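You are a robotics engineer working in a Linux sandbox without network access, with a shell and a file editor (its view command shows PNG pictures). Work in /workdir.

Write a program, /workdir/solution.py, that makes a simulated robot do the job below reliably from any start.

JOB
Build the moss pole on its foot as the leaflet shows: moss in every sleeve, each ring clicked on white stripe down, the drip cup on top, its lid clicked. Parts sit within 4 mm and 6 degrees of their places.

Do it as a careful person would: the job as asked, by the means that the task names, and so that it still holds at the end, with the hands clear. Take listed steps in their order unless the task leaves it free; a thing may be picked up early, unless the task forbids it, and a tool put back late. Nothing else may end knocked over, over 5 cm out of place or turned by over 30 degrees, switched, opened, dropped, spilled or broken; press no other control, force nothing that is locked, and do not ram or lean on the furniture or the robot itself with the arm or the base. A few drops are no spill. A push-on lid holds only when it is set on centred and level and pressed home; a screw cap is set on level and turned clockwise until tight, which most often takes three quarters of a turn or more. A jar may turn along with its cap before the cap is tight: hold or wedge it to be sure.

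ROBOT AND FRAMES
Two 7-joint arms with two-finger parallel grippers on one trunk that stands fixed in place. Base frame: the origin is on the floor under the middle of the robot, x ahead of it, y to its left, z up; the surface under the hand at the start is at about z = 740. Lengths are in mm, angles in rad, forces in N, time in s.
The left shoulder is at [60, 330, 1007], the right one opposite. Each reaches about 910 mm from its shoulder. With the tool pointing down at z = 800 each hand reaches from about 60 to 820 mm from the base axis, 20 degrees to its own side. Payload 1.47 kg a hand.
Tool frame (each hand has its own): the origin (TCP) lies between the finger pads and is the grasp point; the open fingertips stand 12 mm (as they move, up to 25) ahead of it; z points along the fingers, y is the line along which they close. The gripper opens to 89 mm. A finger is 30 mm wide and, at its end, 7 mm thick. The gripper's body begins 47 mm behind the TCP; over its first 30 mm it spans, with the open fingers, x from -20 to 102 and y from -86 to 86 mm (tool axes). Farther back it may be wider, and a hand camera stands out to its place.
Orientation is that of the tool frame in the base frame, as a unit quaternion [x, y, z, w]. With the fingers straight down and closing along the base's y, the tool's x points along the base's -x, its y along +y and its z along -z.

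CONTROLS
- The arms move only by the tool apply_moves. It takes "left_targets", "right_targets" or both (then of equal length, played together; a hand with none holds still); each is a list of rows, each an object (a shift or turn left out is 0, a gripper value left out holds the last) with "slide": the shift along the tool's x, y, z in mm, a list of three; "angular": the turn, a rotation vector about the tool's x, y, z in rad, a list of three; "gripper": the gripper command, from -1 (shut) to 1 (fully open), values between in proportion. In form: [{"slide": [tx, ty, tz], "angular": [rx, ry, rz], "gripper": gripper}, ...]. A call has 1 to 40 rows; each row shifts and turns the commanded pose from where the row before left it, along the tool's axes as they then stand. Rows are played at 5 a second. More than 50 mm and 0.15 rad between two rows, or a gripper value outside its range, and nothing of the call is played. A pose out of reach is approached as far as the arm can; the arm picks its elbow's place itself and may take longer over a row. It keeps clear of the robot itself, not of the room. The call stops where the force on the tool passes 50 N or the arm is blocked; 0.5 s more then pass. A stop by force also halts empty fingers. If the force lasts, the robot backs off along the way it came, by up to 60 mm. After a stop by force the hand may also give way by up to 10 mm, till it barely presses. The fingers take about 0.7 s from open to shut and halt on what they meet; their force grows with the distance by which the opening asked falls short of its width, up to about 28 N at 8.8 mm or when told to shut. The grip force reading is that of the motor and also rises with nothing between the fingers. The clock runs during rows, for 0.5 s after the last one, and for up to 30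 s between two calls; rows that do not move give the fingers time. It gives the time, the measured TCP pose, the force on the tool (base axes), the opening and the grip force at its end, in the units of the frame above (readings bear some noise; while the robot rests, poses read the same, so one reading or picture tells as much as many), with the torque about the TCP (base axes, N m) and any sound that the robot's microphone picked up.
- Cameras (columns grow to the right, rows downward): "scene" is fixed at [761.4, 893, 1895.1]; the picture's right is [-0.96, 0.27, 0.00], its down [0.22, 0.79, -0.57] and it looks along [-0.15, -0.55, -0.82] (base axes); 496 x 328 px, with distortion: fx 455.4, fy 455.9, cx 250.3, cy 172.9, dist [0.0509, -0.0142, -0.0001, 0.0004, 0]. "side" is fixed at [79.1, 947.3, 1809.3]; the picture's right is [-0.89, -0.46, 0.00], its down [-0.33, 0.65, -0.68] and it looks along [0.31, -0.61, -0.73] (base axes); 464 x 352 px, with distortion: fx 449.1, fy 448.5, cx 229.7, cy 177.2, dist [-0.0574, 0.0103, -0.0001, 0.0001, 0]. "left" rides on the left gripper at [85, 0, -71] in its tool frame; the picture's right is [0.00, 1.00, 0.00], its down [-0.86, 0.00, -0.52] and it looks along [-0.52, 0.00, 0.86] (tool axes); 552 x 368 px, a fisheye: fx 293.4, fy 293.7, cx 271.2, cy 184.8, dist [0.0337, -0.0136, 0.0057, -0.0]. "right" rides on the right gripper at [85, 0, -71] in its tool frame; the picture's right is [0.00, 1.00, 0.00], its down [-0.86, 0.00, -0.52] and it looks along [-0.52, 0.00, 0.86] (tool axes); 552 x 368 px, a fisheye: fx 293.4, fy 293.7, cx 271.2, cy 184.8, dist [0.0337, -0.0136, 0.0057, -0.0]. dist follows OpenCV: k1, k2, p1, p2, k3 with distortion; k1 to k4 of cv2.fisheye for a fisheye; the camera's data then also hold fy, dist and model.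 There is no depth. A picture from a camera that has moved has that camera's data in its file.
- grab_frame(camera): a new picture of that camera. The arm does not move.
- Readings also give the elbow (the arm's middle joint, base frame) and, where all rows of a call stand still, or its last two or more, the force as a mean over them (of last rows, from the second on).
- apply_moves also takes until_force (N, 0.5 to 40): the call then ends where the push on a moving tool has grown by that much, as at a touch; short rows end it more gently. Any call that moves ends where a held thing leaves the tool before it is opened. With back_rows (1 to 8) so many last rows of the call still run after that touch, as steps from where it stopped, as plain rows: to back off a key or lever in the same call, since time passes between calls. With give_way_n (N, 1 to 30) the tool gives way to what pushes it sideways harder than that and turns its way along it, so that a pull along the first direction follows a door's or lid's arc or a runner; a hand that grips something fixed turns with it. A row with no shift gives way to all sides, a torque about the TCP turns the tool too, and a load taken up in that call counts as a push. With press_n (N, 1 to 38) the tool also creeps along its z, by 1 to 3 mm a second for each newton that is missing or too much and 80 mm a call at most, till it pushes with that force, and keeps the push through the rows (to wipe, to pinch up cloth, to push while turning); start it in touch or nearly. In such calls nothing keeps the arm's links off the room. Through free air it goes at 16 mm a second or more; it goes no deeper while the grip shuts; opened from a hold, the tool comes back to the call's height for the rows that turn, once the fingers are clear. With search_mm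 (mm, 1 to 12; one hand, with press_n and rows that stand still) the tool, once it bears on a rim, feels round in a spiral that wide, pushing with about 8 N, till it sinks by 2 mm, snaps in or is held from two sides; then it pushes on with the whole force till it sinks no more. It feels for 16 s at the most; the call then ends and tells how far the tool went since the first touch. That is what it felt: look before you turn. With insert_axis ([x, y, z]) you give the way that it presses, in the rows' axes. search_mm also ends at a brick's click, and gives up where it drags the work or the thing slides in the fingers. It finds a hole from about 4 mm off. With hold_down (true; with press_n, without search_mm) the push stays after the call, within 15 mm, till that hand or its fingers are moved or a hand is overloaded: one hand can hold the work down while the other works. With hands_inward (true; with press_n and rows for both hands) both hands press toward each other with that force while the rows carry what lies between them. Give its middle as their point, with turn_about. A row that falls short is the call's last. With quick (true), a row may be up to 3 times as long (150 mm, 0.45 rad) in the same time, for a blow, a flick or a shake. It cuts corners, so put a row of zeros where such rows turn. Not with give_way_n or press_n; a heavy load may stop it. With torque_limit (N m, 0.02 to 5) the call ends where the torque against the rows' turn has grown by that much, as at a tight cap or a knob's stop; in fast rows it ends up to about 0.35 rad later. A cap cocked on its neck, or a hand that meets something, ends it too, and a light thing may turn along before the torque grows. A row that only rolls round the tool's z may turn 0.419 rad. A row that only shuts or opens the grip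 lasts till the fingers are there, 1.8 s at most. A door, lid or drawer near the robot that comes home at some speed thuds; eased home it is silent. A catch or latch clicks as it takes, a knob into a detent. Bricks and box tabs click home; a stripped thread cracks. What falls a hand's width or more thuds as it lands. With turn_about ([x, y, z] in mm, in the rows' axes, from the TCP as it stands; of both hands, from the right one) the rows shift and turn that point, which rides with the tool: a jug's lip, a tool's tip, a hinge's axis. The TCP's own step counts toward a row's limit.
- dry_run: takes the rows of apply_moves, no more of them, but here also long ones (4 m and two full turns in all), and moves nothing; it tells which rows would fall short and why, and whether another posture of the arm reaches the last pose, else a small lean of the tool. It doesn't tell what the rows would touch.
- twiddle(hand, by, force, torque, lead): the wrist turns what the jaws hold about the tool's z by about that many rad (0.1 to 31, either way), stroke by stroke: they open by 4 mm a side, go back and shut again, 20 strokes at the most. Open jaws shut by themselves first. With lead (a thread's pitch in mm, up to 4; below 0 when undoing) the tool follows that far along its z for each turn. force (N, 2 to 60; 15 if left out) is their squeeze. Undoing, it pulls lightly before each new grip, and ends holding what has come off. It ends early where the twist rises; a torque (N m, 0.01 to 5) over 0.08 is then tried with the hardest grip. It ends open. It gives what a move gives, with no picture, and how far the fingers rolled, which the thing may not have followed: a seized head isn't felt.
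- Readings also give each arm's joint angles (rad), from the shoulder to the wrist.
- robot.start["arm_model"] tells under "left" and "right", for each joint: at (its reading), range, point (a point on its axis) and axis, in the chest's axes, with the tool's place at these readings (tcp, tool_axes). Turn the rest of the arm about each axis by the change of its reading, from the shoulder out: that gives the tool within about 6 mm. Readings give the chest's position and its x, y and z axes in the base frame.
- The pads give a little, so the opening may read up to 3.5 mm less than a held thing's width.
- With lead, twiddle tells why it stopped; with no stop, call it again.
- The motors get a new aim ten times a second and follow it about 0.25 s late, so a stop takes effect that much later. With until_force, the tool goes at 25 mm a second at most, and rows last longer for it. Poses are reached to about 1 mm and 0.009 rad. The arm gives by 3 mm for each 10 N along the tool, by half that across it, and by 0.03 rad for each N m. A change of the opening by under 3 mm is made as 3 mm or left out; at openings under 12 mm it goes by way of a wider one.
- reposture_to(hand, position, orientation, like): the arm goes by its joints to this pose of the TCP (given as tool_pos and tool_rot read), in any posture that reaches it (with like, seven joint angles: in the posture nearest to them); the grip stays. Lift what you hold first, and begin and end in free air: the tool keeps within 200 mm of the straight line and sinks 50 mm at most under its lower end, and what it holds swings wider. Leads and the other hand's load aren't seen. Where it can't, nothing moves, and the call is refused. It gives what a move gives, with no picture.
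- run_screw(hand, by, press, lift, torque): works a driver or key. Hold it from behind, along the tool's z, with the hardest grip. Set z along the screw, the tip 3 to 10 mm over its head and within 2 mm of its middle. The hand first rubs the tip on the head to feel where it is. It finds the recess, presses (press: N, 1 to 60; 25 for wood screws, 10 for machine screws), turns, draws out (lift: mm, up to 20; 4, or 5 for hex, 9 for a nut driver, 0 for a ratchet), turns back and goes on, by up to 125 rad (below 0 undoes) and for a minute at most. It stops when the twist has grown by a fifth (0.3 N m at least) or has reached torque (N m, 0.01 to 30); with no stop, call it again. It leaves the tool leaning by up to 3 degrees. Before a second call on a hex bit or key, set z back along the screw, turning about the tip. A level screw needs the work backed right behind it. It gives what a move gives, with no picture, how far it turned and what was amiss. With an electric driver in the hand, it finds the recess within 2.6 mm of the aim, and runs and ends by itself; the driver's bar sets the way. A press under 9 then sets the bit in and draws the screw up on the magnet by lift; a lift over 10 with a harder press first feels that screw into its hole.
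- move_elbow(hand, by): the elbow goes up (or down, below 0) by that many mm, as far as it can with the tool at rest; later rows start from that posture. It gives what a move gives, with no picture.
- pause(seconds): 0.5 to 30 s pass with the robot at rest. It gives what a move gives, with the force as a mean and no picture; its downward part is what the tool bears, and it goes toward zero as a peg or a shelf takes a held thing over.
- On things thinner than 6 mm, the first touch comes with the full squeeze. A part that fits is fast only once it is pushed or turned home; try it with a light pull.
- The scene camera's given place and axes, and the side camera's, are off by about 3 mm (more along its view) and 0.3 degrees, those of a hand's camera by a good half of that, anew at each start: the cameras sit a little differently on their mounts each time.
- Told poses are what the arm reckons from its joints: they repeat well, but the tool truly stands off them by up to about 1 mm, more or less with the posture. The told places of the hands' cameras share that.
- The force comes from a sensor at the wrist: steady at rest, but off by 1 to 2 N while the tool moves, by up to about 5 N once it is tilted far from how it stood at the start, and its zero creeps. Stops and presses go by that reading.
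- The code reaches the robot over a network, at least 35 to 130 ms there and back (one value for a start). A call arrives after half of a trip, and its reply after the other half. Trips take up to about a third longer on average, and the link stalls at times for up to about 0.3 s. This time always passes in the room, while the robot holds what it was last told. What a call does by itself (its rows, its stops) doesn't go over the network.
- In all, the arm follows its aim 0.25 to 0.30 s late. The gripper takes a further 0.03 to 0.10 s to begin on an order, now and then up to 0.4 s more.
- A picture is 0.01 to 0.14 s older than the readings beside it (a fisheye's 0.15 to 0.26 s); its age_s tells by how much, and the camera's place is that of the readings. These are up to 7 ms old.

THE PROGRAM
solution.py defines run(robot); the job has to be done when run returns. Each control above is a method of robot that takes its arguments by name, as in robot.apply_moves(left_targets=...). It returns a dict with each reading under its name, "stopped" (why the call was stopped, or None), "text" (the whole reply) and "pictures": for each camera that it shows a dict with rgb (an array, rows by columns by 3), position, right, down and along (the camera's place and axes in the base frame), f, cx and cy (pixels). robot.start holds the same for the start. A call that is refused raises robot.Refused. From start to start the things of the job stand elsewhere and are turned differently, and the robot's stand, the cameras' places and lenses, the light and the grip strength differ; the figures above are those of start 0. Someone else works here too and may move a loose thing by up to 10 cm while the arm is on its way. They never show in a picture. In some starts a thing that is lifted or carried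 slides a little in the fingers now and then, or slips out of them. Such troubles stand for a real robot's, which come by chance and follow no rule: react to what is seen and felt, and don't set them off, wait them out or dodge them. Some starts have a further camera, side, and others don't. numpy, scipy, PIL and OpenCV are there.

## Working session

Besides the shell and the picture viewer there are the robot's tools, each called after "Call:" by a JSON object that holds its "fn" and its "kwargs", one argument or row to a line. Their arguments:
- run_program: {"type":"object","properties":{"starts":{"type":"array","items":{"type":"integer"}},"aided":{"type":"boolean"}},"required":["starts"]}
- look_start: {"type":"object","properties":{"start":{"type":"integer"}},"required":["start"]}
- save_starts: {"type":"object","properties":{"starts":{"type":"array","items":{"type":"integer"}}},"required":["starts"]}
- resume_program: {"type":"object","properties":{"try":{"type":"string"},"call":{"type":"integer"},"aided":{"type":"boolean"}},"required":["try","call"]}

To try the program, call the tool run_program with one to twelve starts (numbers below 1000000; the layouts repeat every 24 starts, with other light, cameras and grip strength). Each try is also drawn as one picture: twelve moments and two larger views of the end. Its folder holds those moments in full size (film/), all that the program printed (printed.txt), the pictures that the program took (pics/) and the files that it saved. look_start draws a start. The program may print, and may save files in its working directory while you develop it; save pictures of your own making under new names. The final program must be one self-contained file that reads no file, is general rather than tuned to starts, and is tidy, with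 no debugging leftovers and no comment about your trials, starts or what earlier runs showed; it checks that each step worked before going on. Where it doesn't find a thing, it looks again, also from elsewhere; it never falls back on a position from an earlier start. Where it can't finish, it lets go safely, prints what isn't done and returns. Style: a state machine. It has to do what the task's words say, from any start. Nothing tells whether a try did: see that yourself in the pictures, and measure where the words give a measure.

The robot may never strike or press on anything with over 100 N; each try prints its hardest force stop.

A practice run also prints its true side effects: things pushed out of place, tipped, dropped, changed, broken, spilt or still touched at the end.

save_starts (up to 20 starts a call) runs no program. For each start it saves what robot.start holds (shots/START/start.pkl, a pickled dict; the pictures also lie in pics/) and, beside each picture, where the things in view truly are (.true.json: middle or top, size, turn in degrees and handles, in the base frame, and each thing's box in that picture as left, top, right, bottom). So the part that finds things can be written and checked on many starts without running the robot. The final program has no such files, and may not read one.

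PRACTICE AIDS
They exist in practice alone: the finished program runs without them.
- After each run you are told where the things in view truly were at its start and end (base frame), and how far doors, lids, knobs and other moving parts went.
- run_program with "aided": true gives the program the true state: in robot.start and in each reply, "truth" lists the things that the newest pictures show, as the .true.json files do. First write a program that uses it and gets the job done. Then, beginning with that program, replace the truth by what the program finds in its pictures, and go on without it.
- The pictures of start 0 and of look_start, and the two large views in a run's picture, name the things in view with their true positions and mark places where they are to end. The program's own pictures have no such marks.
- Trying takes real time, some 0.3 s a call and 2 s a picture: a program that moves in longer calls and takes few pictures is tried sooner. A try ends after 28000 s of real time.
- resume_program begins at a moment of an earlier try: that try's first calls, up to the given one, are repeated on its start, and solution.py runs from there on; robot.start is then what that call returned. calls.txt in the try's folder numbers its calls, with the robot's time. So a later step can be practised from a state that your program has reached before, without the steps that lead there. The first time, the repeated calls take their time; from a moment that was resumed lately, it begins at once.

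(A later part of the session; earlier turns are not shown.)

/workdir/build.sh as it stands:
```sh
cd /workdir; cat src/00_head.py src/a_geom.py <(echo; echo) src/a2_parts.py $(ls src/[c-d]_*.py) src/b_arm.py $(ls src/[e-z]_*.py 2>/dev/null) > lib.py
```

```bash
cd /workdir && ls && cat src/g_build* 
```

```text
base.py
build.sh
colstat.py
dev.py
dev2.py
dev3.py
dev4.py
dev5.py
dev6.py
dv.py
e_tmp.py
e_tmp2.py
ed.py
exp.py
hdr.py
lay.py
lg.sh
lg2.sh
lib.py
lib0.py
mk.sh
pics
rect.py
runs
shots
show.py
slides.py
solution.py
src
src_bak_031
start0
t_38.py
t_app.py
t_balls.py
t_bias.py
t_ck.py
t_ck2.py
t_ck3.py
t_close.py
t_cup.py
t_d3.py
t_det.py
t_elbow.py
t_expo.py
t_expo2.py
t_fall.py
t_held.py
t_ik.py
t_lean.py
t_load.py
t_margin.py
t_mis.py
t_moss.py
t_open.py
t_over.py
t_plan.py
t_pole.py
t_q.py
t_ref.py
t_ref2.py
t_ring.py
t_s3.py
t_s46.py
t_slide.py
t_sock.py
t_survey.py
t_tone.py
t_x.py
tv.py
v
# --------------------------------------------------------------------------------------------
# The job
# --------------------------------------------------------------------------------------------

TOUCH_FORCE = 5.0
FIRM_FORCE = 10.0
CLICK_FORCE = 25.0
PRESS_FORCES = (30.0, 38.0)
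GRIP_TOLERANCE = 4.5  # between the opening and the width of what is gripped
MOST_ASKEW = 3.5  # between a part's top and its place
MOST_SETBACKS = 14  # for one step of the leaflet
MOST_REPAIRS = 4  # of a part that is on the pole
VIEWPOINTS = ((380, 200), (330, 460), (500, 330), (300, 280), (480, 90), (480, 500))


class State(Enum):
    SURVEY = auto()
    CHOOSE = auto()
    APPROACH = auto()
    GRASP = auto()
    CARRY = auto()
    AIM = auto()
    SEAT = auto()
    CHECK = auto()
    STRAIGHTEN = auto()
    PRESS = auto()
    SET_DOWN = auto()
    RECOVER = auto()
    FINISH = auto()
    GIVE_UP = auto()


class Builder:
    """The state machine. Each state has a method of its name that returns the next state."""

    def __init__(self, robot):
        self.hands = [Hand(robot, name) for name in HANDS]
        self.scene = Scene(Board(np.array([450.0, -40.0]), np.eye(2)))
        self.planner = Planner(self.scene, self.hands)
        self.first_views = [(hand, View(robot.start["pictures"][hand.name], hand.tool, hand.opening))
                            for hand in self.hands]
        for hand, view in self.first_views:
            self.block_robot(hand, view)
        self.plan = self.hand = self.rim = self.seat_pose = self.askew = None
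        self.setbacks = self.repairs = self.unfound = 0
        self.felt = 0  # how often the next part has been felt to be in its place
        self.trouble, self.doubts = "", []

    def run(self):
        state = State.SURVEY
        while state is not None:
            state = getattr(self, state.name.lower())()

    def setback(self, trouble, state):
        """Notes what went wrong and goes back to a state, unless that has happened too often."""
        print(f"Step {len(self.scene.pole)}: {trouble}.")
        self.trouble, self.setbacks = trouble, self.setbacks + 1
        if self.hand:
            self.planner.mishaps.append((self.hand, self.hand.tool))
        return state if self.setbacks <= MOST_SETBACKS else State.GIVE_UP

    def doubt(self, what):
        self.doubts.append(f"the {self.scene.steps_left[0].name} of step {len(self.scene.pole)} {what}")

    @property
    def click_due(self):
        return self.scene.steps_left[0].clicks and sum(hand.clicks for hand in self.hands) < 1

    def count_step(self):
        if self.click_due:
            self.doubt("was not heard to click")
        if self.scene.steps_left[0].clicks:
            for hand in self.hands:
                hand.clicks = 0
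        self.scene.pole.append(self.scene.next_place())
        self.planner.mishaps.clear()
        self.setbacks = self.repairs = self.felt = 0

    # Looking and moving

    def block_robot(self, hand, view):
        other = self.planner.other(hand)
        centres, radii = arm_balls(other.arm, other.joints[None], other.opening, other.held)
        view.block_balls(centres[0], radii + 12)

    def classify(self, hand, view):
        hand.board_tone = view.board_tone(self.scene.board, self.scene.parts + hand.load, hand.board_tone)
        view.classify(hand.board_tone)

    def look(self, hand):
        scene, view = self.scene, hand.look()
        self.block_robot(hand, view)
        pole_top = [scene.socket, scene.next_place()] if scene.pole else []
        view.block_solid(scene.leaflet_distance, hand.load + pole_top)
        self.classify(hand, view)
        return view

    def find_table(self, taken):
        """Finds the board and the open table round it in the views that the hands have taken."""
        scene, views = self.scene, [view for _, view in taken]
        for _ in range(2):
            for hand, view in taken:
                self.classify(hand, view)
            scene.board = find_board(views) or scene.board
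        scene.open_table = find_open_table(views, scene.board)
        for view in views:
            view.block_solid(scene.leaflet_distance)

    def go(self, hand, posture):
        """Takes a hand to a posture by a clear way; tells whether it got there."""
        for _ in range(3):
            if np.abs(hand.joints - posture).max() < 0.05:
                return True
            start = hand.joints
            for way in islice(self.planner.ways(hand, posture), 8):
                if all(hand.reposture(waypoint) and not hand.lost_load for waypoint in way):
                    return True
                if hand.lost_load:
                    return False
                if np.abs(hand.joints - start).max() > 0.05:
                    break
            else:
                return False
        return False

    def park(self, hand):
        parked = self.planner.parked[hand]
        return self.go(hand, parked) or (hand.rise(60) and self.go(hand, parked))

    def go_to_stop(self, stops):
        """Takes the working hand to the best of the stops that it can get to."""
        hand = self.hand
        if stops is not None:
            costs = stops.costs + carry_time(hand.joints, stops.postures)
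            for index in np.argsort(costs)[:min(np.isfinite(costs).sum(), 6)]:
                if self.go(hand, stops.postures[index]):
                    return stops.tools[index]
                if hand.lost_load:
                    break
        return None

    def measure_load(self, view):
        """Finds how the held part sits in the fingers, and hides it in the view."""
        hand, slack = self.hand, (4, 4, 4, 0.08)
        part, quality = fit(hand.held.moved(hand.tool), [view], slack=slack)
        if quality < 0.85:
            pad = fingertip(hand.opening) * UP
            for down, aside, tilt in product((0, -6, 6, 13), (-7, 0, 7), (-0.22, 0, 0.22)):
                swing = turn([0, 1, 0], tilt)
                guess = hand.held.moved(pose(pad - swing @ pad + [aside, 0, down], swing))
                other, other_quality = fit(guess.moved(hand.tool), [view], slack=(8, 8, 8, 0.15))
                if other_quality > max(quality + 0.15, FAIR_FIT):
                    part, quality = other, other_quality
        if quality > 0.45:
            held = part.moved(np.linalg.inv(hand.tool))
            hand.held = held.centred(held.middle, unit(held.axis * [1, 0, 1]))
        view.blocked |= view.parts_mask(hand.load, grow=3)

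    def measure_rim(self, view):
        """Where this view shows the middle of the rim that takes the next part; None if it does not."""
        socket = self.scene.socket
        seen = self.scene.find_on_pole(socket, view)
        return seen and view.in_line(seen.top, socket.top[2] + self.hand.calibrate(view, seen, socket))

    def take(self, part):
        """Notes that the fingers have shut on a part, which centres it between them."""
        hand = self.hand
        held = part.moved(np.linalg.inv(hand.tool))
        hand.held = held.centred(held.middle * [1, 0, 1], unit(held.axis * [1, 0, 1]))
        hand.held_width, self.scene.in_hand = hand.opening, part.kind

    def let_go(self):
        self.hand.grip(finger_opening(self.hand.held_width))
        self.hand.held = self.scene.in_hand = None

    def put_down(self, tool):
        """Lowers the held part to that pose of the tool, or until it touches, and lets go."""
        hand = self.hand
        hand.slide((shifted(tool, 60 * UP), 10), (shifted(tool, 8 * UP), 5), (shifted(tool, -8 * UP), 2),
                   until_force=TOUCH_FORCE)
        self.scene.loose.append(self.scene.rested(hand.held.moved(hand.tool)))
        self.let_go()
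        hand.rise(self.planner.hover_heights(hand.aim))
        hand.grip(FULL_OPENING)

    def downward(self):
        return (-UP @ self.hand.tool[:3, :3]).tolist()

    # The states

    def survey(self):
        """Looks over the table from one viewpoint after another until everything is found."""
        scene, taken, self.first_views = self.scene, self.first_views, []
        for count, (x, y) in enumerate(VIEWPOINTS, 1):
            for hand in sorted(self.hands, key=lambda h: h.arm.outward * h.tool[1, 3]):
                if self.go(hand, self.planner.viewpoint(hand, x, y, 1130 if len(scene.pole) < 8 else 1170)):
                    taken.append((hand, self.look(hand)))
            views = [view for _, view in taken]
            if count == 1:
                continue
            if not scene.pole:
                self.find_table(taken)
            if scene.find_foot(views):
                scene.loose = []
                scene.find_missing(views, margin=170.0 if count == 2 else 400.0)
                if scene.unfound == 0:
                    break
        self.unfound = scene.unfound
        if not scene.pole:
            return self.setback("the foot is not to be seen", State.GIVE_UP)
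        if self.hand and self.hand.held:
            return State.CARRY
        if self.felt and scene.missing(scene.steps_left[0]) > 0:
            self.doubt("was felt to seat and is nowhere else, but was not seen in its place")
            self.count_step()
            return State.CHOOSE
        self.repairs = self.felt = 0
        if not any(part.kind is scene.steps_left[0] for part in scene.loose):
            return self.setback(f"no {scene.steps_left[0].name} is to be seen", State.GIVE_UP)
        return State.CHOOSE

    def choose(self):
        """Picks a hand, a part and a grasp, and takes the hand over that part."""
        if not self.scene.steps_left:
            return State.FINISH
        if self.scene.unfound > self.unfound:
            return State.SURVEY
        self.unfound = self.scene.unfound
        for plan in self.planner.choices():
            if self.park(self.planner.other(plan.hand)) and self.go(plan.hand, plan.posture):
                self.plan, self.hand = plan, plan.hand
                return State.APPROACH
        return self.setback(f"there is no clear way to a {self.scene.steps_left[0].name}", State.SURVEY)

    def approach(self):
        """Looks at the part from close by and brings the open fingers down round it."""
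        hand, plan = self.hand, self.plan
        self.scene.update(self.look(hand), wanted=self.scene.nearest(plan.part))
        part = self.scene.nearest(plan.part)
        if part is None or np.linalg.norm(part.middle - plan.part.middle) > 20:
            return self.setback(f"the {plan.part.kind.name} is not where it was seen", State.CHOOSE)
        grasp, opening = plan.grasp_of(part), finger_opening(plan.width)
        if (angle_between(part.axis, plan.part.axis) > 0.15
                or not self.planner.can_slide(hand, grasp, opening, [part])):
            return self.setback(f"the {part.kind.name} needs another grasp", State.CHOOSE)
        self.plan = replace(plan, part=part, grasp=grasp)
        above = shifted(grasp, (hand.aim[2, 3] - grasp[2, 3]) * UP)
        if not hand.slide((above, 10), (grasp, 10), opening=opening, until_force=TOUCH_FORCE):
            hand.slide((above, 20), opening=opening)
            hand.grip(FULL_OPENING)
            return self.setback("the hand met something on its way down", State.CHOOSE)
        return State.GRASP

    def grasp(self):
        """Closes the fingers if the part is still between them, and lifts it."""
        hand, part = self.hand, self.plan.part
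        hover = self.planner.hover_heights(self.plan.grasp)
        view, rest = self.look(hand), self.scene.rested(part)
        seen, quality = fit(part, [view], self.scene.others(part), slack=(8, 8, 4, 0.12))
        if quality > 0.4 and seen.is_near(part, aside=7, above=8, turned=0.15):
            hand.grip(0)
            if abs(hand.opening - self.plan.width) < GRIP_TOLERANCE:
                if rest.lean < 0.02:
                    seen = seen.centred(seen.middle - hand.calibrate(view, seen, rest) * UP, rest.axis)
                self.take(seen)
                self.scene.loose.remove(part)
                hand.rise(CLEAR_HEIGHT - part.lowest)
                return State.RECOVER if hand.lost_load else State.SET_DOWN if self.plan.relay else State.CARRY
            hand.grip(finger_opening(self.plan.width))
        elif quality > GOOD_FIT:
            self.scene.loose[self.scene.loose.index(part)] = self.scene.rested(seen)
        hand.rise(hover)
        hand.grip(FULL_OPENING)
        return self.setback(f"the {part.kind.name} is not between the fingers", State.APPROACH)

    def carry(self):
        """Takes the held part to where it and the pole's top are both in view."""
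        hand = self.hand
        if hand.fits_on_pole and self.park(self.planner.other(hand)):
            if self.go_to_stop(self.planner.pole_stops(hand, hand.held)) is not None:
                return State.AIM
        if hand.lost_load:
            return State.RECOVER
        return self.setback(f"the {hand.held.kind.name} cannot go on the pole as it is held", State.SET_DOWN)

    def aim(self):
        """Measures the held part and the pole in one picture, and lines the one up over the other."""
        hand, scene = self.hand, self.scene
        view, expected = self.look(hand), scene.socket
        if hand.lost_load:
            return State.RECOVER
        self.measure_load(view)
        scene.update(view)
        self.rim = self.measure_rim(view)
        if self.rim is None:
            return self.setback("the pole's top is not to be seen", State.SURVEY)
        scene.move_pole((self.rim - scene.socket.top) * [1, 1, 0])
        held = hand.held.moved(hand.tool)
        if np.linalg.norm(scene.socket.top - expected.top) > 15 or held.lean > 0.12 or not hand.fits_on_pole:
            return self.setback("the part or the pole has shifted", State.CARRY)
        axes = turn_onto(held.axis, UP) @ hand.tool[:3, :3]
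        self.seat_pose = pose(self.rim - held.kind.sink * UP - axes @ hand.held.base, axes)
        hand.slide((shifted(self.seat_pose, (held.kind.sink + LOOK_GAP - 5) * UP), 15))
        return State.RECOVER if hand.lost_load else State.SEAT

    def seat(self):
        """Lowers the part into the pole, feels for the opening if need be, and pushes it home."""
        hand, kind = self.hand, self.hand.held.kind

        def height():
            return hand.tool[2, 3] - self.seat_pose[2, 3] - kind.drop

        def caught(highest):
            return not free and not hand.lost_load and 4 < height() < highest

        def lower(start, *stages, force=TOUCH_FORCE):
            legs = [(shifted(start, (left - height()) * UP), step) for left, step in stages]
            return hand.slide(*legs, until_force=force)

        hand.rest()
        amiss = (self.rim - hand.held.moved(hand.tool).base) * [1, 1, 0]
        rim, end = kind.sink - kind.drop, 0.0 if kind.drop else -9.0
        stages = (height() - 3, 5), (rim + 4, 5), (max(rim - 6, 0), 2), (end, 3)
        free = lower(shifted(hand.aim, amiss), *stages)
        if caught(rim + 6):
            free = lower(hand.aim, (end, 2), force=FIRM_FORCE)
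        if caught(rim + 6):
            hand.play([{}] * 3, press_n=FIRM_FORCE - 1, search_mm=4, insert_axis=self.downward())
            hand.aim = hand.tool
        if caught(rim - 2):
            free = lower(hand.aim, (end, 2), force=FIRM_FORCE)
        if hand.lost_load:
            return State.RECOVER
        if height() > 4 or (free and not kind.drop):
            hand.rise(rim + LOOK_GAP - height())
            return self.setback(f"the {kind.name} did not find its seat", State.CARRY)
        if self.click_due:
            touching = hand.aim
            lower(touching, (height() - 18, 1.5), force=CLICK_FORCE)
            hand.slide((shifted(touching, (hand.tool[2, 3] - touching[2, 3]) * UP), 10))
        self.let_go()
        self.felt = 1
        return State.CHECK

    def check(self):
        """Draws the hand back and looks at the part. It counts as placed once two looks or feels agree."""
        hand, scene, place = self.hand, self.scene, self.scene.next_place()
        for _ in range(2):
            hand.rise(max(place.top[2] + 50 - hand.aim[2, 3], 30))
            hand.grip(FULL_OPENING)
            view = self.look(hand)
            askew = scene.find_seated(view)
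            if askew is None or np.linalg.norm(askew) > MOST_ASKEW:
                scene.centre_on_foot(view)
                askew = scene.find_seated(view)
            seen = askew is not None
            if seen:
                break
        self.askew = askew if seen else np.zeros(3)
        crooked = np.linalg.norm(self.askew) > MOST_ASKEW
        sure = seen if place.kind is MOSS else seen + self.felt >= 2
        unsure = not sure and place.kind is not MOSS and (seen or self.felt)
        if (crooked or unsure or (sure and self.click_due)) and self.repairs < MOST_REPAIRS:
            self.repairs += 1
            return State.STRAIGHTEN if crooked or unsure else State.PRESS
        if not sure:
            return self.setback(f"the {place.kind.name} is not seen in its place", State.SURVEY)
        if crooked:
            self.doubt("seems to sit askew")
        self.count_step()
        scene.update(view)
        return State.CHOOSE

    def straighten(self):
        """Grips the pole's top to feel that it is there, and pushes it upright.

        A ring or lid that is cocked and has yet to click is lifted off instead, to be set on anew.
        """
        hand, scene, axes = self.hand, self.scene, self.hand.tool[:3, :3]
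        top = scene.socket if scene.steps_left[0] is MOSS else scene.next_place()
        kind, opening = top.kind, finger_opening(top.kind.width)
        hold = top.at(kind.finger_floor + (5 if kind.clicks else 9))
        upright = pose(hold - fingertip(kind.width) * axes[:, 2], axes)
        grasp = shifted(upright, self.askew)
        if not hand.slide((shifted(grasp, 45 * UP), 10), (grasp, 10), opening=opening,
                          until_force=TOUCH_FORCE):
            return State.CHECK
        hand.grip(0)
        spare = hand.opening - kind.width
        if spare < -GRIP_TOLERANCE:
            self.felt = 0
            hand.grip(opening)
            hand.rise(100)
            hand.grip(FULL_OPENING)
            return self.setback(f"the {kind.name} is not on the pole", State.SURVEY)
        if self.click_due and np.linalg.norm(self.askew) > MOST_ASKEW and spare < GRIP_TOLERANCE:
            self.felt = 0
            self.take(Part(kind, top.base + self.askew + 3 * UP))
            hand.rise(kind.sink + LOOK_GAP)
            return State.CARRY
        hand.slide((upright, 2), (shifted(upright, -12 * UP), 2), until_force=FIRM_FORCE)
        hand.grip(opening)
        self.felt += 1
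        return State.CHECK

    def press(self):
        """Pushes a ring home on its shelf, or the lid on its knob, with the shut fingers."""
        hand, place = self.hand, self.scene.next_place()
        height = place.at(RING_SHELF[1])[2] if place.kind is RING else place.top[2]
        axes = hand.tool[:3, :3]
        spot = np.append((place.top + self.askew)[:2], height + 3)
        touching = pose(spot - fingertip(0) * axes[:, 2], axes)
        above = shifted(touching, (place.top[2] + 12 - height) * UP)
        hand.grip(0)
        hand.slide((above, 10), (shifted(touching, 4 * UP), 3), (shifted(touching, -26 * UP), 1.5),
                   until_force=PRESS_FORCES[self.repairs > 1])
        hand.slide((above, 10))
        return State.CHECK

    def set_down(self):
        """Stands the held part on a free spot of the board, to take it anew."""
        hand = self.hand
        tool = self.go_to_stop(self.planner.spot_stops(hand, hand.held, hand.held_width))
        if hand.lost_load:
            return State.RECOVER
        if tool is None:
            return self.setback(f"there is no room to put the {hand.held.kind.name} down", State.GIVE_UP)
        planned, view = hand.held.moved(tool), self.look(hand)
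        self.measure_load(view)
        self.scene.update(view)
        axes = turn_onto(tool[:3, :3] @ hand.held.axis, planned.axis) @ tool[:3, :3]
        tool = kept_above(self.planner.tools_for(hand.held, planned, [axes]), hand.held_width, BOARD_Z)[0]
        if (min(part.distance(planned.middle) for part in self.scene.parts) < planned.kind.radius + 15
                or not self.planner.can_slide(hand, tool, hand.opening, [])):
            return self.setback("the spot is not free", State.SET_DOWN)
        self.put_down(tool)
        self.scene.update(self.look(hand))
        self.setbacks += 1
        return State.CHOOSE if self.setbacks <= MOST_SETBACKS else State.GIVE_UP

    def recover(self):
        """Opens the empty hand and looks for the part that has left it, on the pole if it was over that."""
        hand, part = self.hand, self.hand.held.moved(self.hand.tool)
        over_pole = (np.hypot(*(part.base - self.scene.socket.top)[:2]) < 30
                     and part.kind is self.scene.steps_left[0])
        self.let_go()
        hand.rise(max(CLEAR_HEIGHT + 60 - hand.aim[2, 3], 20))
        hand.grip(FULL_OPENING)
        return self.setback(f"the {part.kind.name} has slipped out of the fingers",
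                            State.CHECK if over_pole else State.SURVEY)

    def finish(self):
        for hand in self.hands:
            self.park(hand)
        print("Not sure: " + "; ".join(self.doubts) + "." if self.doubts else "The moss pole is built.")

    def give_up(self):
        """Puts back what is held, takes the hands away and tells what is left to do."""
        if self.hand and self.hand.held:
            self.go(self.hand, self.plan.posture)
            self.put_down(shifted(self.hand.aim, (self.plan.grasp[2, 3] - self.hand.aim[2, 3]) * UP))
        for hand in self.hands:
            self.park(hand)
        left = ", ".join(kind.name for kind in self.scene.steps_left)
        print(f"Not done, because {self.trouble}. Still to go on the pole: {left}.")


def run(robot):
    Builder(robot).run()
```

```bash
cd /workdir && cat src/d_scene* && cat dev.py dev4.py dev5.py dev6.py
```

```text
# --------------------------------------------------------------------------------------------
# What is on the table
# --------------------------------------------------------------------------------------------

CELL = 4.0
GROUND = np.dstack([*np.meshgrid(np.arange(120, 920, CELL), np.arange(-760, 760, CELL))])
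GOOD_FIT, FAIR_FIT = 0.75, 0.55


def ground_at(height):
    return np.dstack([GROUND, np.broadcast_to(height, GROUND.shape[:2])])


def top_view(views, images, hidden, height):
    """The mean of the views' images on a level plane, cell by cell; 0 where no view sees it."""
    total = weight = 0.0
    for view, image, covered in zip(views, images, hidden):
        pixels = view.project(ground_at(height))
        total = total + view.sample(image * ~covered, pixels)
        weight = weight + view.sample(~covered, pixels)
    return total / np.maximum(weight, 1.0)


def stencil(length, width=None, yaw=0.0, reach=None):
    """An averaging kernel over the cells: a disc of that diameter, or a turned rectangle."""
    count = int((reach or length) / CELL)
    steps = CELL * np.arange(-count, count + 1)
    cells = np.dstack(np.meshgrid(steps, steps)) @ turn(UP, yaw)[:2, :2]
    if width is None:
        inside = np.linalg.norm(cells, axis=2) <= length / 2
    else:
        inside = np.all(np.abs(cells) <= [length / 2, width / 2], axis=2)
    return (inside / inside.sum()).astype(np.float32)


def blob_scores(layer, length, width=None, yaws=(0.0,)):
    """How well a disc, or a rectangle at each yaw, is filled while its surroundings are not."""
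    scores = []
    for yaw in yaws:
        inner, gap, outer = (stencil(length + more, width and width + more, yaw, length)
                             for more in (-4, 12, 36))
        around = (outer > 0) & (gap == 0)
        crowded = cv2.filter2D(np.maximum(layer, 0), -1, (around / around.sum()).astype(np.float32))
        scores.append(cv2.filter2D(layer, -1, inner) - 1.5 * np.maximum(crowded - 0.2, 0))
    return np.array(scores)


def peaks(score, least, count):
    """The cells where a score is highest in its neighbourhood, best first."""
    score = cv2.GaussianBlur(score, (0, 0), 1.0)
    cells = np.argwhere((score >= cv2.dilate(score, np.ones((7, 7), np.uint8))) & (score > least))
    return sorted(map(tuple, cells), key=lambda cell: -score[cell])[:count]


def find_board(views):
    """The rectangle of the board's size that takes in the most pale wood, or None."""
    parts = [np.any([view.marks[kind] for kind in (SLEEVE, MOSS, RING, LID)], axis=0) for view in views]
    pale = top_view(views, [2.0 * view.pale - 1 for view in views],
                    [view.blocked | covered for view, covered in zip(views, parts)], BOARD_Z)
    best = 0.25, None
    for yaw in np.radians(np.arange(-10, 10.1, 0.5)):
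        kernel = stencil(BOARD_SIZE[1] + 1, BOARD_SIZE[0] + 1, yaw + np.pi / 2)
        score = cv2.filter2D(pale, -1, kernel, borderType=cv2.BORDER_CONSTANT)
        cell = np.unravel_index(np.argmax(score), score.shape)
        if score[cell] > best[0]:
            best = score[cell], Board(GROUND[cell], turn(UP, yaw)[:2, :2])
    return best[1]


def find_open_table(views, board):
    """For each cell, how far it is from anything large that stands on the table or was not seen."""
    hidden = [view.blocked | view.burnt for view in views]
    wood = top_view(views, [1.0 * view.wood for view in views], hidden, TABLE_Z)
    clear = ((wood > 0.5) | (board.outside(GROUND) < 30)).astype(np.uint8)
    clear = cv2.morphologyEx(clear, cv2.MORPH_OPEN, np.ones((5, 5), np.uint8))
    clear = cv2.morphologyEx(clear, cv2.MORPH_CLOSE, (stencil(110, reach=56) > 0).astype(np.uint8))
    return CELL * cv2.distanceTransform(np.pad(clear, 1), cv2.DIST_L2, 5)[1:-1, 1:-1]


def wrong_way_up(part, views, others):
    """Above 0 where a sleeve's floor or a ring's stripe is seen at the part's top end."""
    if part.kind not in (SLEEVE, RING):
        return 0.0
    doubts = [0.0]
    for view in views:
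        shares = [view.coloured_share(end, others) for end in (part, part.flipped())]
        if None not in shares:
            doubts.append(shares[1] - shares[0])
    return max(doubts) + min(doubts)


class Scene:
    """The board, the loose parts on and beside it, and the pole as far as it is built."""

    def __init__(self, board):
        self.board, self.loose, self.pole = board, [], []
        self.in_hand = None
        self.open_table = np.full(GROUND.shape[:2], 1000.0)

    @property
    def parts(self):
        return self.loose + self.pole

    @property
    def steps_left(self):
        return STEPS[max(len(self.pole) - 1, 0):]

    @property
    def socket(self):
        """The part of the pole that takes the next one."""
        return self.pole[-2] if self.pole[-1].kind is MOSS else self.pole[-1]

    def next_place(self):
        """The next part where it is to end."""
        kind = self.steps_left[0]
        sunk = 0.0 if kind is RING else kind.sink
        return Part(kind, self.socket.top - kind.sink * UP, sunk=sunk)

    def others(self, part):
        return [other for other in self.parts if other is not part and other.sunk < other.kind.height]

    def missing(self, kind):
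        """How many parts of a kind are still to be found."""
        found = sum(part.kind is kind for part in self.loose) + (self.in_hand is kind)
        return self.steps_left.count(kind) - found

    @property
    def unfound(self):
        return sum(self.missing(kind) for kind in set(STEPS))

    def leaflet_distance(self, points):
        """How far points are from what stands beyond the board: the leaflet, leaning back, or the like."""
        cells = np.round((points[..., 1::-1] - GROUND[0, 0, ::-1]) / CELL).astype(int)
        cells = np.clip(cells, 0, np.array(self.open_table.shape) - 1)
        above = 0.59 * (points[..., 2] - TABLE_Z) - 0.81 * (self.board.beyond(points) - 30)
        return np.maximum(above, self.open_table[cells[..., 0], cells[..., 1]] - 12)

    def move_pole(self, shift):
        self.pole = [part.moved(pose(shift)) for part in self.pole]

    def nearest(self, part):
        """The loose part that is most likely this one."""
        alike = [other for other in self.loose if other.kind is part.kind]
        return min(alike, key=lambda other: np.linalg.norm(other.middle - part.middle), default=None)

    def rests(self, part):
        """Poses near this one in which it can rest: standing, lying or leaning over the board's edge."""
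        board, radius, half = self.board, part.kind.radius, part.kind.height / 2
        outside, way_up = board.outside(part.middle), np.sign(part.axis[2])
        if part.lying:
            return [part.laid(part.heading).resting(TABLE_Z if outside > 0 else BOARD_Z)]
        standing, poses = part.centred(part.middle, way_up * UP), []
        if -4 < outside < radius + 6:
            lean = np.arctan2(BOARD_Z - TABLE_Z, max(outside, 3) + radius - 0.3 * half - 1)
            axis = np.cos(lean) * UP + np.sin(lean) * board.outward(part.middle)
            poses.append(part.centred(part.middle, way_up * axis).resting(TABLE_Z))
        if not 5 < outside < radius - 4:
            poses.append(standing.resting(BOARD_Z if outside < radius / 2 else TABLE_Z))
        return poses

    def rested(self, part):
        return max(self.rests(part), key=lambda rest: rest.axis @ part.axis)

    def settle(self, guess, views, others):
        """Fits a loose part; it rests on the board or table unless the pictures speak against it."""
        steady = (angle_between(guess.axis, self.rested(guess).axis) < 0.1
                  and not -20 < self.board.outside(guess.middle) < 35)
        free, free_quality = fit(guess, views, others, slack=(20, 20, 4, 0.04 if steady else 0.25))
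        rests = [rest.moved(pose(np.clip(free.middle[2] - rest.middle[2], -6, 6) * UP))
                 for rest in self.rests(free)]
        rested, quality = max((fit(rest, views, others, slack=(10, 10, 2, 0.02), reaches=(5, 3, 3))
                               for rest in rests), key=lambda result: result[1])
        return (self.rested(rested), quality) if quality > free_quality - 0.2 else (free, free_quality)

    def identify(self, guess, views, others):
        """Fits a loose part; where there is doubt, also the other way up or lying another way."""
        part, quality = self.settle(guess, views, others)
        doubt = wrong_way_up(part, views, others)
        if part.kind in (FOOT, MOSS) or (quality > GOOD_FIT and doubt < 0.1 and not part.lying):
            return part, quality
        rivals = [part.flipped()]
        if part.lying:
            count = 2 if part.kind is SLEEVE else 6
            rivals = [self.rested(part.laid(part.heading + 2 * np.pi * k / count)) for k in range(1, count)]
        results = [(quality - doubt + (0.03 if part.lying else 0.15), part, quality)]
        for rival in rivals:
            other, other_quality = self.settle(rival, views, others)
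            results.append((other_quality - wrong_way_up(other, views, others), other, other_quality))
        return max(results, key=lambda result: result[0])[1:]

    def guesses(self, kind, views, known, margin, fallen):
        """Poses in which a part would cover its colour where no known part explains the pictures."""
        hidden = [view.blocked | view.parts_mask(known, grow=1) for view in views]
        evidence, level = [view.evidence[kind] for view in views], self.board.level(GROUND)
        region = (self.board.outside(GROUND) < margin) & (self.open_table > 0)

        def cover(height, *shape):
            return blob_scores(top_view(views, evidence, hidden, level + height), *shape) * region

        heights = {FOOT: (5,), LID: (9,), RING: (14, 26)}.get(kind, np.linspace(4, kind.height - 4, 4))
        score = np.mean([cover(height, 2 * kind.radius)[0] for height in heights], axis=0)
        found = [Part(kind, ground_at(level)[cell]) for cell in peaks(score, 0.2, 6)]
        if fallen:
            yaws = np.linspace(0, np.pi, 12, endpoint=False)
            scores = cover(kind.radius, kind.height, 2 * kind.radius, yaws)
            for cell in peaks(scores.max(axis=0), 0.3, 4):
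                heading = yaws[np.argmax(scores[(slice(None), *cell)])]
                if (GROUND[cell] - self.board.middle) @ [np.cos(heading), np.sin(heading)] < 0:
                    heading += np.pi
                found.append(self.rested(Part(kind, ground_at(level)[cell]).laid(heading)))
        return found

    def search(self, kind, views, known, least, margin=170.0, fallen=False):
        """Parts of a kind that the views show besides the known ones, best first."""
        results = []
        for guess in self.guesses(kind, views, known, margin, fallen):
            part, quality = self.identify(guess, views, known)
            shares, support = np.array([view.agreement(part, known) for view in views]).T
            if quality > least and shares.max() > 0.4 and np.average(support, weights=shares) > 0.3:
                results.append((quality + 0.3 * np.average(support, weights=shares), part))
        found = []
        for _, part in sorted(results, key=lambda result: -result[0]):
            apart = all(other.distance(part.middle) > 0.6 * part.kind.radius for other in known + found)
            if apart and any(view.unexplained(part, known + found) > 0.4 for view in views):
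                found.append(part)
        return found

    def find_missing(self, views, margin=170.0):
        """Adds the loose parts that the views show: first the plain ones, then the hard ones."""
        for least, fallen in ((GOOD_FIT, False), (FAIR_FIT, True)):
            for kind in (SLEEVE, MOSS, RING, LID, CUP):
                if self.missing(kind) > 0:
                    found = self.search(kind, views, self.parts, least, margin, fallen)
                    self.loose += found[:self.missing(kind)]

    def find_foot(self, views):
        """Finds the foot and moves the pole to it. Tells whether it was seen."""
        feet = self.search(FOOT, views, [], FAIR_FIT)
        if feet and self.pole:
            self.move_pole((feet[0].base - self.pole[0].base) * [1, 1, 0])
        self.pole = self.pole or [self.rested(replace(foot, axis=UP)) for foot in feet[:1]]
        return bool(feet)

    def find_on_pole(self, part, view):
        """A part of the pole as a view shows it near its place, or None. A sleeve may be wedged aslant."""
        guesses, best = [part], (None, 0.45)
        if part.kind is SLEEVE:
            guesses += [replace(part, base=part.at(3), axis=unit(UP + 0.13 * side)) for side in circle(6)]
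        for guess in guesses + [part.moved(pose(7 * side)) for side in circle(4)]:
            found = fit(guess, [view], self.others(part), slack=(8, 8, 2, 0.02))
            best = max(best, found, key=lambda result: result[1])
            if best[1] > GOOD_FIT:
                break
        return best[0]

    def centre_on_foot(self, view):
        """Moves the pole to where a view shows its foot, if it does so clearly."""
        foot = self.pole[0]
        seen, quality = fit(foot, [view], self.others(foot) + [self.next_place()], slack=(8, 8, 2, 0.01))
        if quality > 0.85:
            self.move_pole(view.in_line(seen.base, foot.base[2]) - foot.base)

    def find_seated(self, view):
        """How far aside of its place on the pole a view shows the next part's top; None if not at all."""
        place = self.next_place()
        if place.kind is MOSS:
            sleeve = self.find_on_pole(self.socket, view) or self.socket
            seen = Part(MOSS, sleeve.at(SLEEVE.height - MOSS.sink), sleeve.axis, sunk=MOSS.height - 4)
            share, support = view.agreement(seen, self.loose)
            there = share > 0.5 and support > 0.4
        else:
            seen = self.find_on_pole(place, view)
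            there = seen is not None and seen.is_near(place, aside=10, above=6, turned=0.2)
        return view.in_line(seen.top, place.top[2]) - place.top if there else None

    def update(self, view, wanted=None):
        """Drops the parts that a view shows to be gone, refits the near ones and finds the missing."""
        share, support = view.agreement(self.pole[0], self.others(self.pole[0]))
        if share > 0.3 and support < 0.3:
            self.find_foot([view])
        for part in list(self.loose):
            share, support = view.agreement(part, self.others(part))
            near = wanted is not None and wanted.distance(part.middle) < 90
            if share < 0.6 or (support > 0.25 and not near):
                continue
            self.loose.remove(part)
            better, quality = self.identify(part, [view], self.others(None))
            if quality > (FAIR_FIT if part is wanted else GOOD_FIT):
                self.loose.append(better)
            elif support > -0.1 and part is not wanted:
                self.loose.append(part)
        self.find_missing([view])




# ---- practice logging (not part of the final program) ----
import pickle as _pk, time as _tm, traceback as _tb
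_print=print
def print(*a):
    with open('log.txt','a') as f: _print(*a,file=f)
    if not str(a[0]).startswith(' ') and '->' not in str(a[0]): _print(*a)
_L={'n':0,'clock':0,'truth':None,'force':None}
def _f(v,d=1): return np.round(np.asarray(v,float),d).tolist()
def _p(p): return None if p is None else f"{p.kind.name}{_f(p.middle)}/{np.degrees(p.lean):.0f}"
_read=Hand.read
def _rd(self,reply):
    _read(self,reply); _L['clock']=reply.get('clock',0); _L['force']=reply.get(self.name+'_ft_force')
    ex=[l for l in reply.get('text','').split('\n') if l.startswith('heard') or 'since the first touch' in l]
    if self.stopped or ex: print(f"      !{_L['clock']} {self.name} at {_f(self.tool[:3,3])} F{_L['force']} w{self.opening}",str(self.stopped).split(':')[-1].split(';')[0][:60],ex)
Hand.read=_rd
class _R:
    def __init__(s,r): s.r=r
    def __getattr__(s,n): return getattr(s.r,n)
    def reposture_to(s,**k):
        try: return s.r.reposture_to(**k)
        except s.r.Refused as e: print('      refused',str(e)[:200]); raise
def run(robot):
    try: Builder(_R(robot)).run()
    except Exception: print(_tb.format_exc())
_sl=Hand.slide
def _sli(self,*legs,**k):
    r=_sl(self,*legs,**k)
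    if r and k.get('until_force',0)>20: print(f"      push end {_f(self.tool[:3,3])} F{_L['force']}")
    return r
Hand.slide=_sli
_rep=Hand.reposture
def _rp(self,q):
    ok=_rep(self,q)
    if not ok or np.abs(self.joints-q).max()>.12: print('      reposture',self.name,ok,_f(self.arm.tools(q[None])[0,:3,3],0),_f(q,2),_f(self.joints-q,2))
    return ok
Hand.reposture=_rp
def _hl(self):
    self.rest(); r=self.robot.grab_frame(camera=self.name); _L['pic']=dict(r['pictures'][self.name]); _L['truth']=r.get('truth')
    return View(_L['pic'],self.tool,self.opening,self.correction)
Hand.look=_hl
_look=Builder.look
def _lk(self,hand):
    v=_look(self,hand); _L['n']+=1; sc=self.scene; o=self.planner.other(hand)
    pp=lambda p:(p.kind.name,p.base,p.axis,p.sunk)
    _pk.dump(dict(pic=_L['pic'],corr=v.correction,truth=_L['truth'],hand=hand.name,tool=hand.tool,opening=hand.opening,blocked=np.packbits(v.blocked),tone=hand.board_tone,joints=hand.joints,other=o.joints,
        held=pp(hand.held) if hand.held else None,loose=[pp(p) for p in sc.loose],pole=[pp(p) for p in sc.pole],board=(sc.board.middle,sc.board.axes),state=_L['state'],open=sc.open_table.astype(np.float16)),open(f"v{_L['n']:03d}.pkl",'wb'))
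    return v
Builder.look=_lk
_fit=fit
def fit(*a,**k):
    r=_fit(*a,**k); _L['fits'].append(r); return r
_L['fits']=[]
def _wrap(name):
    f=getattr(Builder,name)
    def g(self):
        _L['state']=name; t=_tm.process_time(); _L['fits']=[]; r=f(self); h=self.hand; sc=self.scene; x=''
        if name=='survey': x=f"board{_f(sc.board.middle)} "+' '.join(_p(p) for p in sc.parts)
        if name=='choose' and r is State.APPROACH: p=self.plan; x=f"{h.name} {_p(p.part)} relay={p.relay} cost{p.cost:.1f} z{_f(p.grasp[:3,2],2)} q{_f(p.posture,1)}"
        if name=='approach': x=_p(self.plan.part)
        if name in('grasp','check') and _L['fits']: x=f"{_p(_L['fits'][0][0])} q{_L['fits'][0][1]:.2f}"
        if name in('grasp','aim','seat') and h.held: x+=f" held{_f(h.held.base)} tilt{np.degrees(h.held.axis[0]):.1f} w{h.opening} c{h.correction:.1f}"
        if name=='aim' and _L['fits']: x+=f" qh{_L['fits'][0][1]:.2f} n{len(_L['fits'])} rim{_f(self.rim) if self.rim is not None else None} qs{_L['fits'][-1][1]:.2f} seat{_f(self.seat_pose[:3,3]) if self.seat_pose is not None else None}"
        if name=='seat': x+=f" at{_f(h.tool[:3,3])} clicks={h.clicks}"
        print(f"{_L['clock']:6.1f} v{_L['n']} {name}->{r.name if r else None} cpu{_tm.process_time()-t:.1f} {x}")
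        return r
    setattr(Builder,name,g)
for _s in State: _wrap(_s.name.lower())


# ---- practice only: lets sleeves go askew to exercise the straightening ----
_lg=Builder.let_go
_rng=np.random.default_rng(1)
def _lg2(self):
    h=self.hand
    if _L['state']=='seat' and h.held.kind is SLEEVE:
        a=_rng.uniform(0,6.28); p=h.held.moved(h.tool).at(8); Rm=turn([np.cos(a),np.sin(a),0],.15)
        h.rise(5); g=pose(p-Rm@p,Rm)@h.aim; h.slide((g,1.5)); h.slide((shifted(g,-8*UP),1.5),until_force=14); print('  DRAG',_f(np.degrees(a)),_L['force'])
    _lg(self)
Builder.let_go=_lg2
_ck=Builder.check
def _ck2(self):
    r=_ck(self); p=self.scene.pole[0].base
    print('  TRUE',_f(self.askew),[(t['name'].split()[-1],t['centre'],t['tilt']) for t in _L['truth'] if np.hypot(t['centre'][0]-p[0],t['centre'][1]-p[1])<25 and t['name'].split()[-1] in('sleeve','foot')])
    return r
Builder.check=_ck2


_run=run
def run(robot):
    global _rng
    _rng=np.random.default_rng(int(abs(robot.start['left_tool_pos'][0])*10)); _run(robot)


# ---- practice only: seats rings, cup and lid cocked to exercise the repairs ----
_aim=Builder.aim
_done=set()
def _aim2(self):
    r=_aim(self); h=self.hand; k=len(self.scene.pole)
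    if r is State.SEAT and h.held.kind in (RING,CUP,LID) and k not in _done:
        _done.add(k); a=_rng.uniform(0,6.28); ang=_rng.uniform(.12,.2); Rm=turn([np.cos(a),np.sin(a),0],ang)
        p=h.held.moved(h.tool).base; h.slide((pose(p-Rm@p,Rm)@h.aim,5))
        p=h.held.moved(self.seat_pose).base; self.seat_pose=pose(p-Rm@p,Rm)@self.seat_pose
        print('  COCK',h.held.kind.name,_f(np.degrees([a,ang])))
    return r
Builder.aim=_aim2
_ck=Builder.check
def _ck2(self):
    r=_ck(self); p=self.scene.pole[0].base
    print('  TRUE',_f(self.askew),[(t['name'].split()[-1],t['centre'],t['tilt']) for t in _L['truth'] if np.hypot(t['centre'][0]-p[0],t['centre'][1]-p[1])<25 and t['name'].split()[-1] not in('core',)][-3:])
    return r
Builder.check=_ck2
_run=run
def run(robot):
    global _rng
    _rng=np.random.default_rng(int(abs(robot.start['left_tool_pos'][0])*10)); _run(robot)


# ---- practice only: lets rings, cup and lid go off-centre to exercise the repairs ----
_seat=Builder.seat
_done=set()
def _seat2(self):
    h=self.hand; k=len(self.scene.pole)
    if h.held.kind in (RING,CUP,LID) and k not in _done:
        _done.add(k); a=_rng.uniform(0,6.28); ang=_rng.uniform(.05,.2); Rm=turn([np.cos(a),np.sin(a),0],ang)
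        b=_rng.uniform(0,6.28); off=_rng.uniform(3,6)*np.array([np.cos(b),np.sin(b),0])
        p=h.held.moved(self.seat_pose).base; g=pose(p-Rm@p+off,Rm)@self.seat_pose
        h.slide((shifted(g,(h.held.kind.sink+14)*UP),5),(shifted(g,-3*UP),2),until_force=6)
        print('  COCK',h.held.kind.name,_f(np.degrees([a,ang])),_f(off))
        self.let_go(); self.felt_seated=True
        return State.CHECK
    return _seat(self)
Builder.seat=_seat2
_ck=Builder.check
def _ck2(self):
    r=_ck(self); p=self.scene.pole[0].base
    print('  TRUE',_f(self.askew),[(t['name'].split()[-1],t['centre'],t['tilt']) for t in _L['truth'] if np.hypot(t['centre'][0]-p[0],t['centre'][1]-p[1])<25 and t['name'].split()[-1] not in('core','board')][-3:])
    return r
Builder.check=_ck2
_run=run
def run(robot):
    global _rng
    _rng=np.random.default_rng(int(abs(robot.start['left_tool_pos'][0])*10)); _run(robot)
```

```bash
cd /workdir && bash mk.sh && python -c "import solution" && wc -l solution.py && cat mk.sh
```

```text
2008 solution.py
2008 solution.py
cd /workdir; bash build.sh; if [ "$1" = final ]; then cp lib.py solution.py; else cat lib.py dev.py > solution.py; fi; python -c "import solution" && wc -l solution.py
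```

Call:
{"fn": "run_program", "kwargs": {
  "starts": [59,61],
  "aided": true
}}

```text
start 59: the program ran to its end; ended at 390 s after 248 calls; force stops 0; side effects: none; picture: runs/036_start59/film.png
truly, at the start (base frame, mm): cast pole foot middle [377.0, 20.0, 763.0], turned 59.0 degrees; black mesh sleeve middle [271.0, 414.0, 791.0], turned -88.0 degrees; pressed moss core middle [490.0, 322.0, 788.0], turned 103.0 degrees; black mesh sleeve middle [383.0, 444.0, 791.0], turned -107.0 degrees; pressed moss core middle [236.0, 129.0, 788.0], turned 54.0 degrees; black mesh sleeve middle [411.0, 373.0, 791.0], turned -176.0 degrees; pressed moss core middle [254.0, 263.0, 788.0], turned 115.0 degrees; white drip cup middle [233.0, -119.0, 774.0], turned -117.0 degrees; green joining ring middle [222.0, 6.0, 763.0], turned -61.0 degrees; green joining ring middle [489.0, -171.0, 763.0], turned -15.0 degrees; green joining ring middle [266.0, -374.0, 763.0], turned -2.0 degrees; blue drip lid middle [475.0, -260.0, 762.0], turned -123.0 degrees; moss pole kit board middle [386.0, 29.0, 744.0], turned -89.0 degrees; moss pole leaflet middle [751.0, -83.0, 873.0], turned -109.0 degrees
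truly, at the end (base frame, mm): cast pole foot middle [377.0, 20.0, 763.0], turned 59.0 degrees; black mesh sleeve middle [378.0, 19.0, 979.0], turned -28.0 degrees; pressed moss core middle [378.0, 18.0, 891.0], turned 24.0 degrees; black mesh sleeve middle [378.0, 19.0, 891.0], turned -89.0 degrees; pressed moss core middle [379.0, 20.0, 803.0], turned 54.0 degrees; black mesh sleeve middle [378.0, 20.0, 803.0], turned 108.0 degrees; pressed moss core middle [378.0, 19.0, 979.0], turned 38.0 degrees; white drip cup middle [378.0, 20.0, 1050.0], turned -121.0 degrees; green joining ring middle [378.0, 19.0, 939.0], turned -47.0 degrees; green joining ring middle [378.0, 20.0, 851.0], turned 16.0 degrees; green joining ring middle [378.0, 19.0, 1027.0], turned -3.0 degrees; blue drip lid middle [378.0, 20.0, 1082.0], turned -78.0 degrees
The moss pole is built.

start 61: the program ran to its end; ended at 402 s after 253 calls; force stops 0; side effects: none; picture: runs/036_start61/film.png
truly, at the start (base frame, mm): cast pole foot middle [415.0, -179.0, 763.0], turned -92.0 degrees; black mesh sleeve middle [261.0, 91.0, 791.0], turned -176.0 degrees; pressed moss core middle [516.0, -201.0, 788.0], turned 79.0 degrees; black mesh sleeve middle [465.0, 88.0, 791.0], turned -75.0 degrees; pressed moss core middle [371.0, 41.0, 788.0], turned -42.0 degrees; black mesh sleeve middle [386.0, 155.0, 791.0], turned 178.0 degrees; pressed moss core middle [526.0, 195.0, 788.0], turned -69.0 degrees; white drip cup middle [421.0, -294.0, 774.0], turned 93.0 degrees; green joining ring middle [219.0, -426.0, 763.0], turned 120.0 degrees; green joining ring middle [269.0, -107.0, 763.0], turned 2.0 degrees; green joining ring middle [505.0, -380.0, 763.0],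 turned -58.0 degrees; blue drip lid middle [458.0, -487.0, 762.0], turned -12.0 degrees; moss pole kit board middle [380.0, -178.0, 744.0], turned -92.0 degrees; moss pole leaflet middle [671.0, -348.0, 873.0], turned -90.0 degrees
truly, at the end (base frame, mm): cast pole foot middle [415.0, -179.0, 763.0], turned -92.0 degrees; black mesh sleeve middle [415.0, -180.0, 979.0], turned 142.0 degrees; pressed moss core middle [416.0, -179.0, 803.0], turned 58.0 degrees; black mesh sleeve middle [415.0, -179.0, 803.0], turned -122.0 degrees; pressed moss core middle [417.0, -180.0, 891.0], turned -70.0 degrees; black mesh sleeve middle [415.0, -180.0, 891.0], turned 132.0 degrees; pressed moss core middle [416.0, -180.0, 979.0], turned -175.0 degrees; white drip cup middle [416.0, -180.0, 1050.0], turned 94.0 degrees; green joining ring middle [415.0, -180.0, 1027.0], turned 106.0 degrees; green joining ring middle [415.0, -179.0, 851.0], turned 46.0 degrees; green joining ring middle [415.0, -180.0, 939.0], turned -30.0 degrees; blue drip lid middle [416.0, -180.0, 1082.0], turned 4.0 degrees
Step 1: the sleeve is not where it was seen.
The moss pole is built.
```

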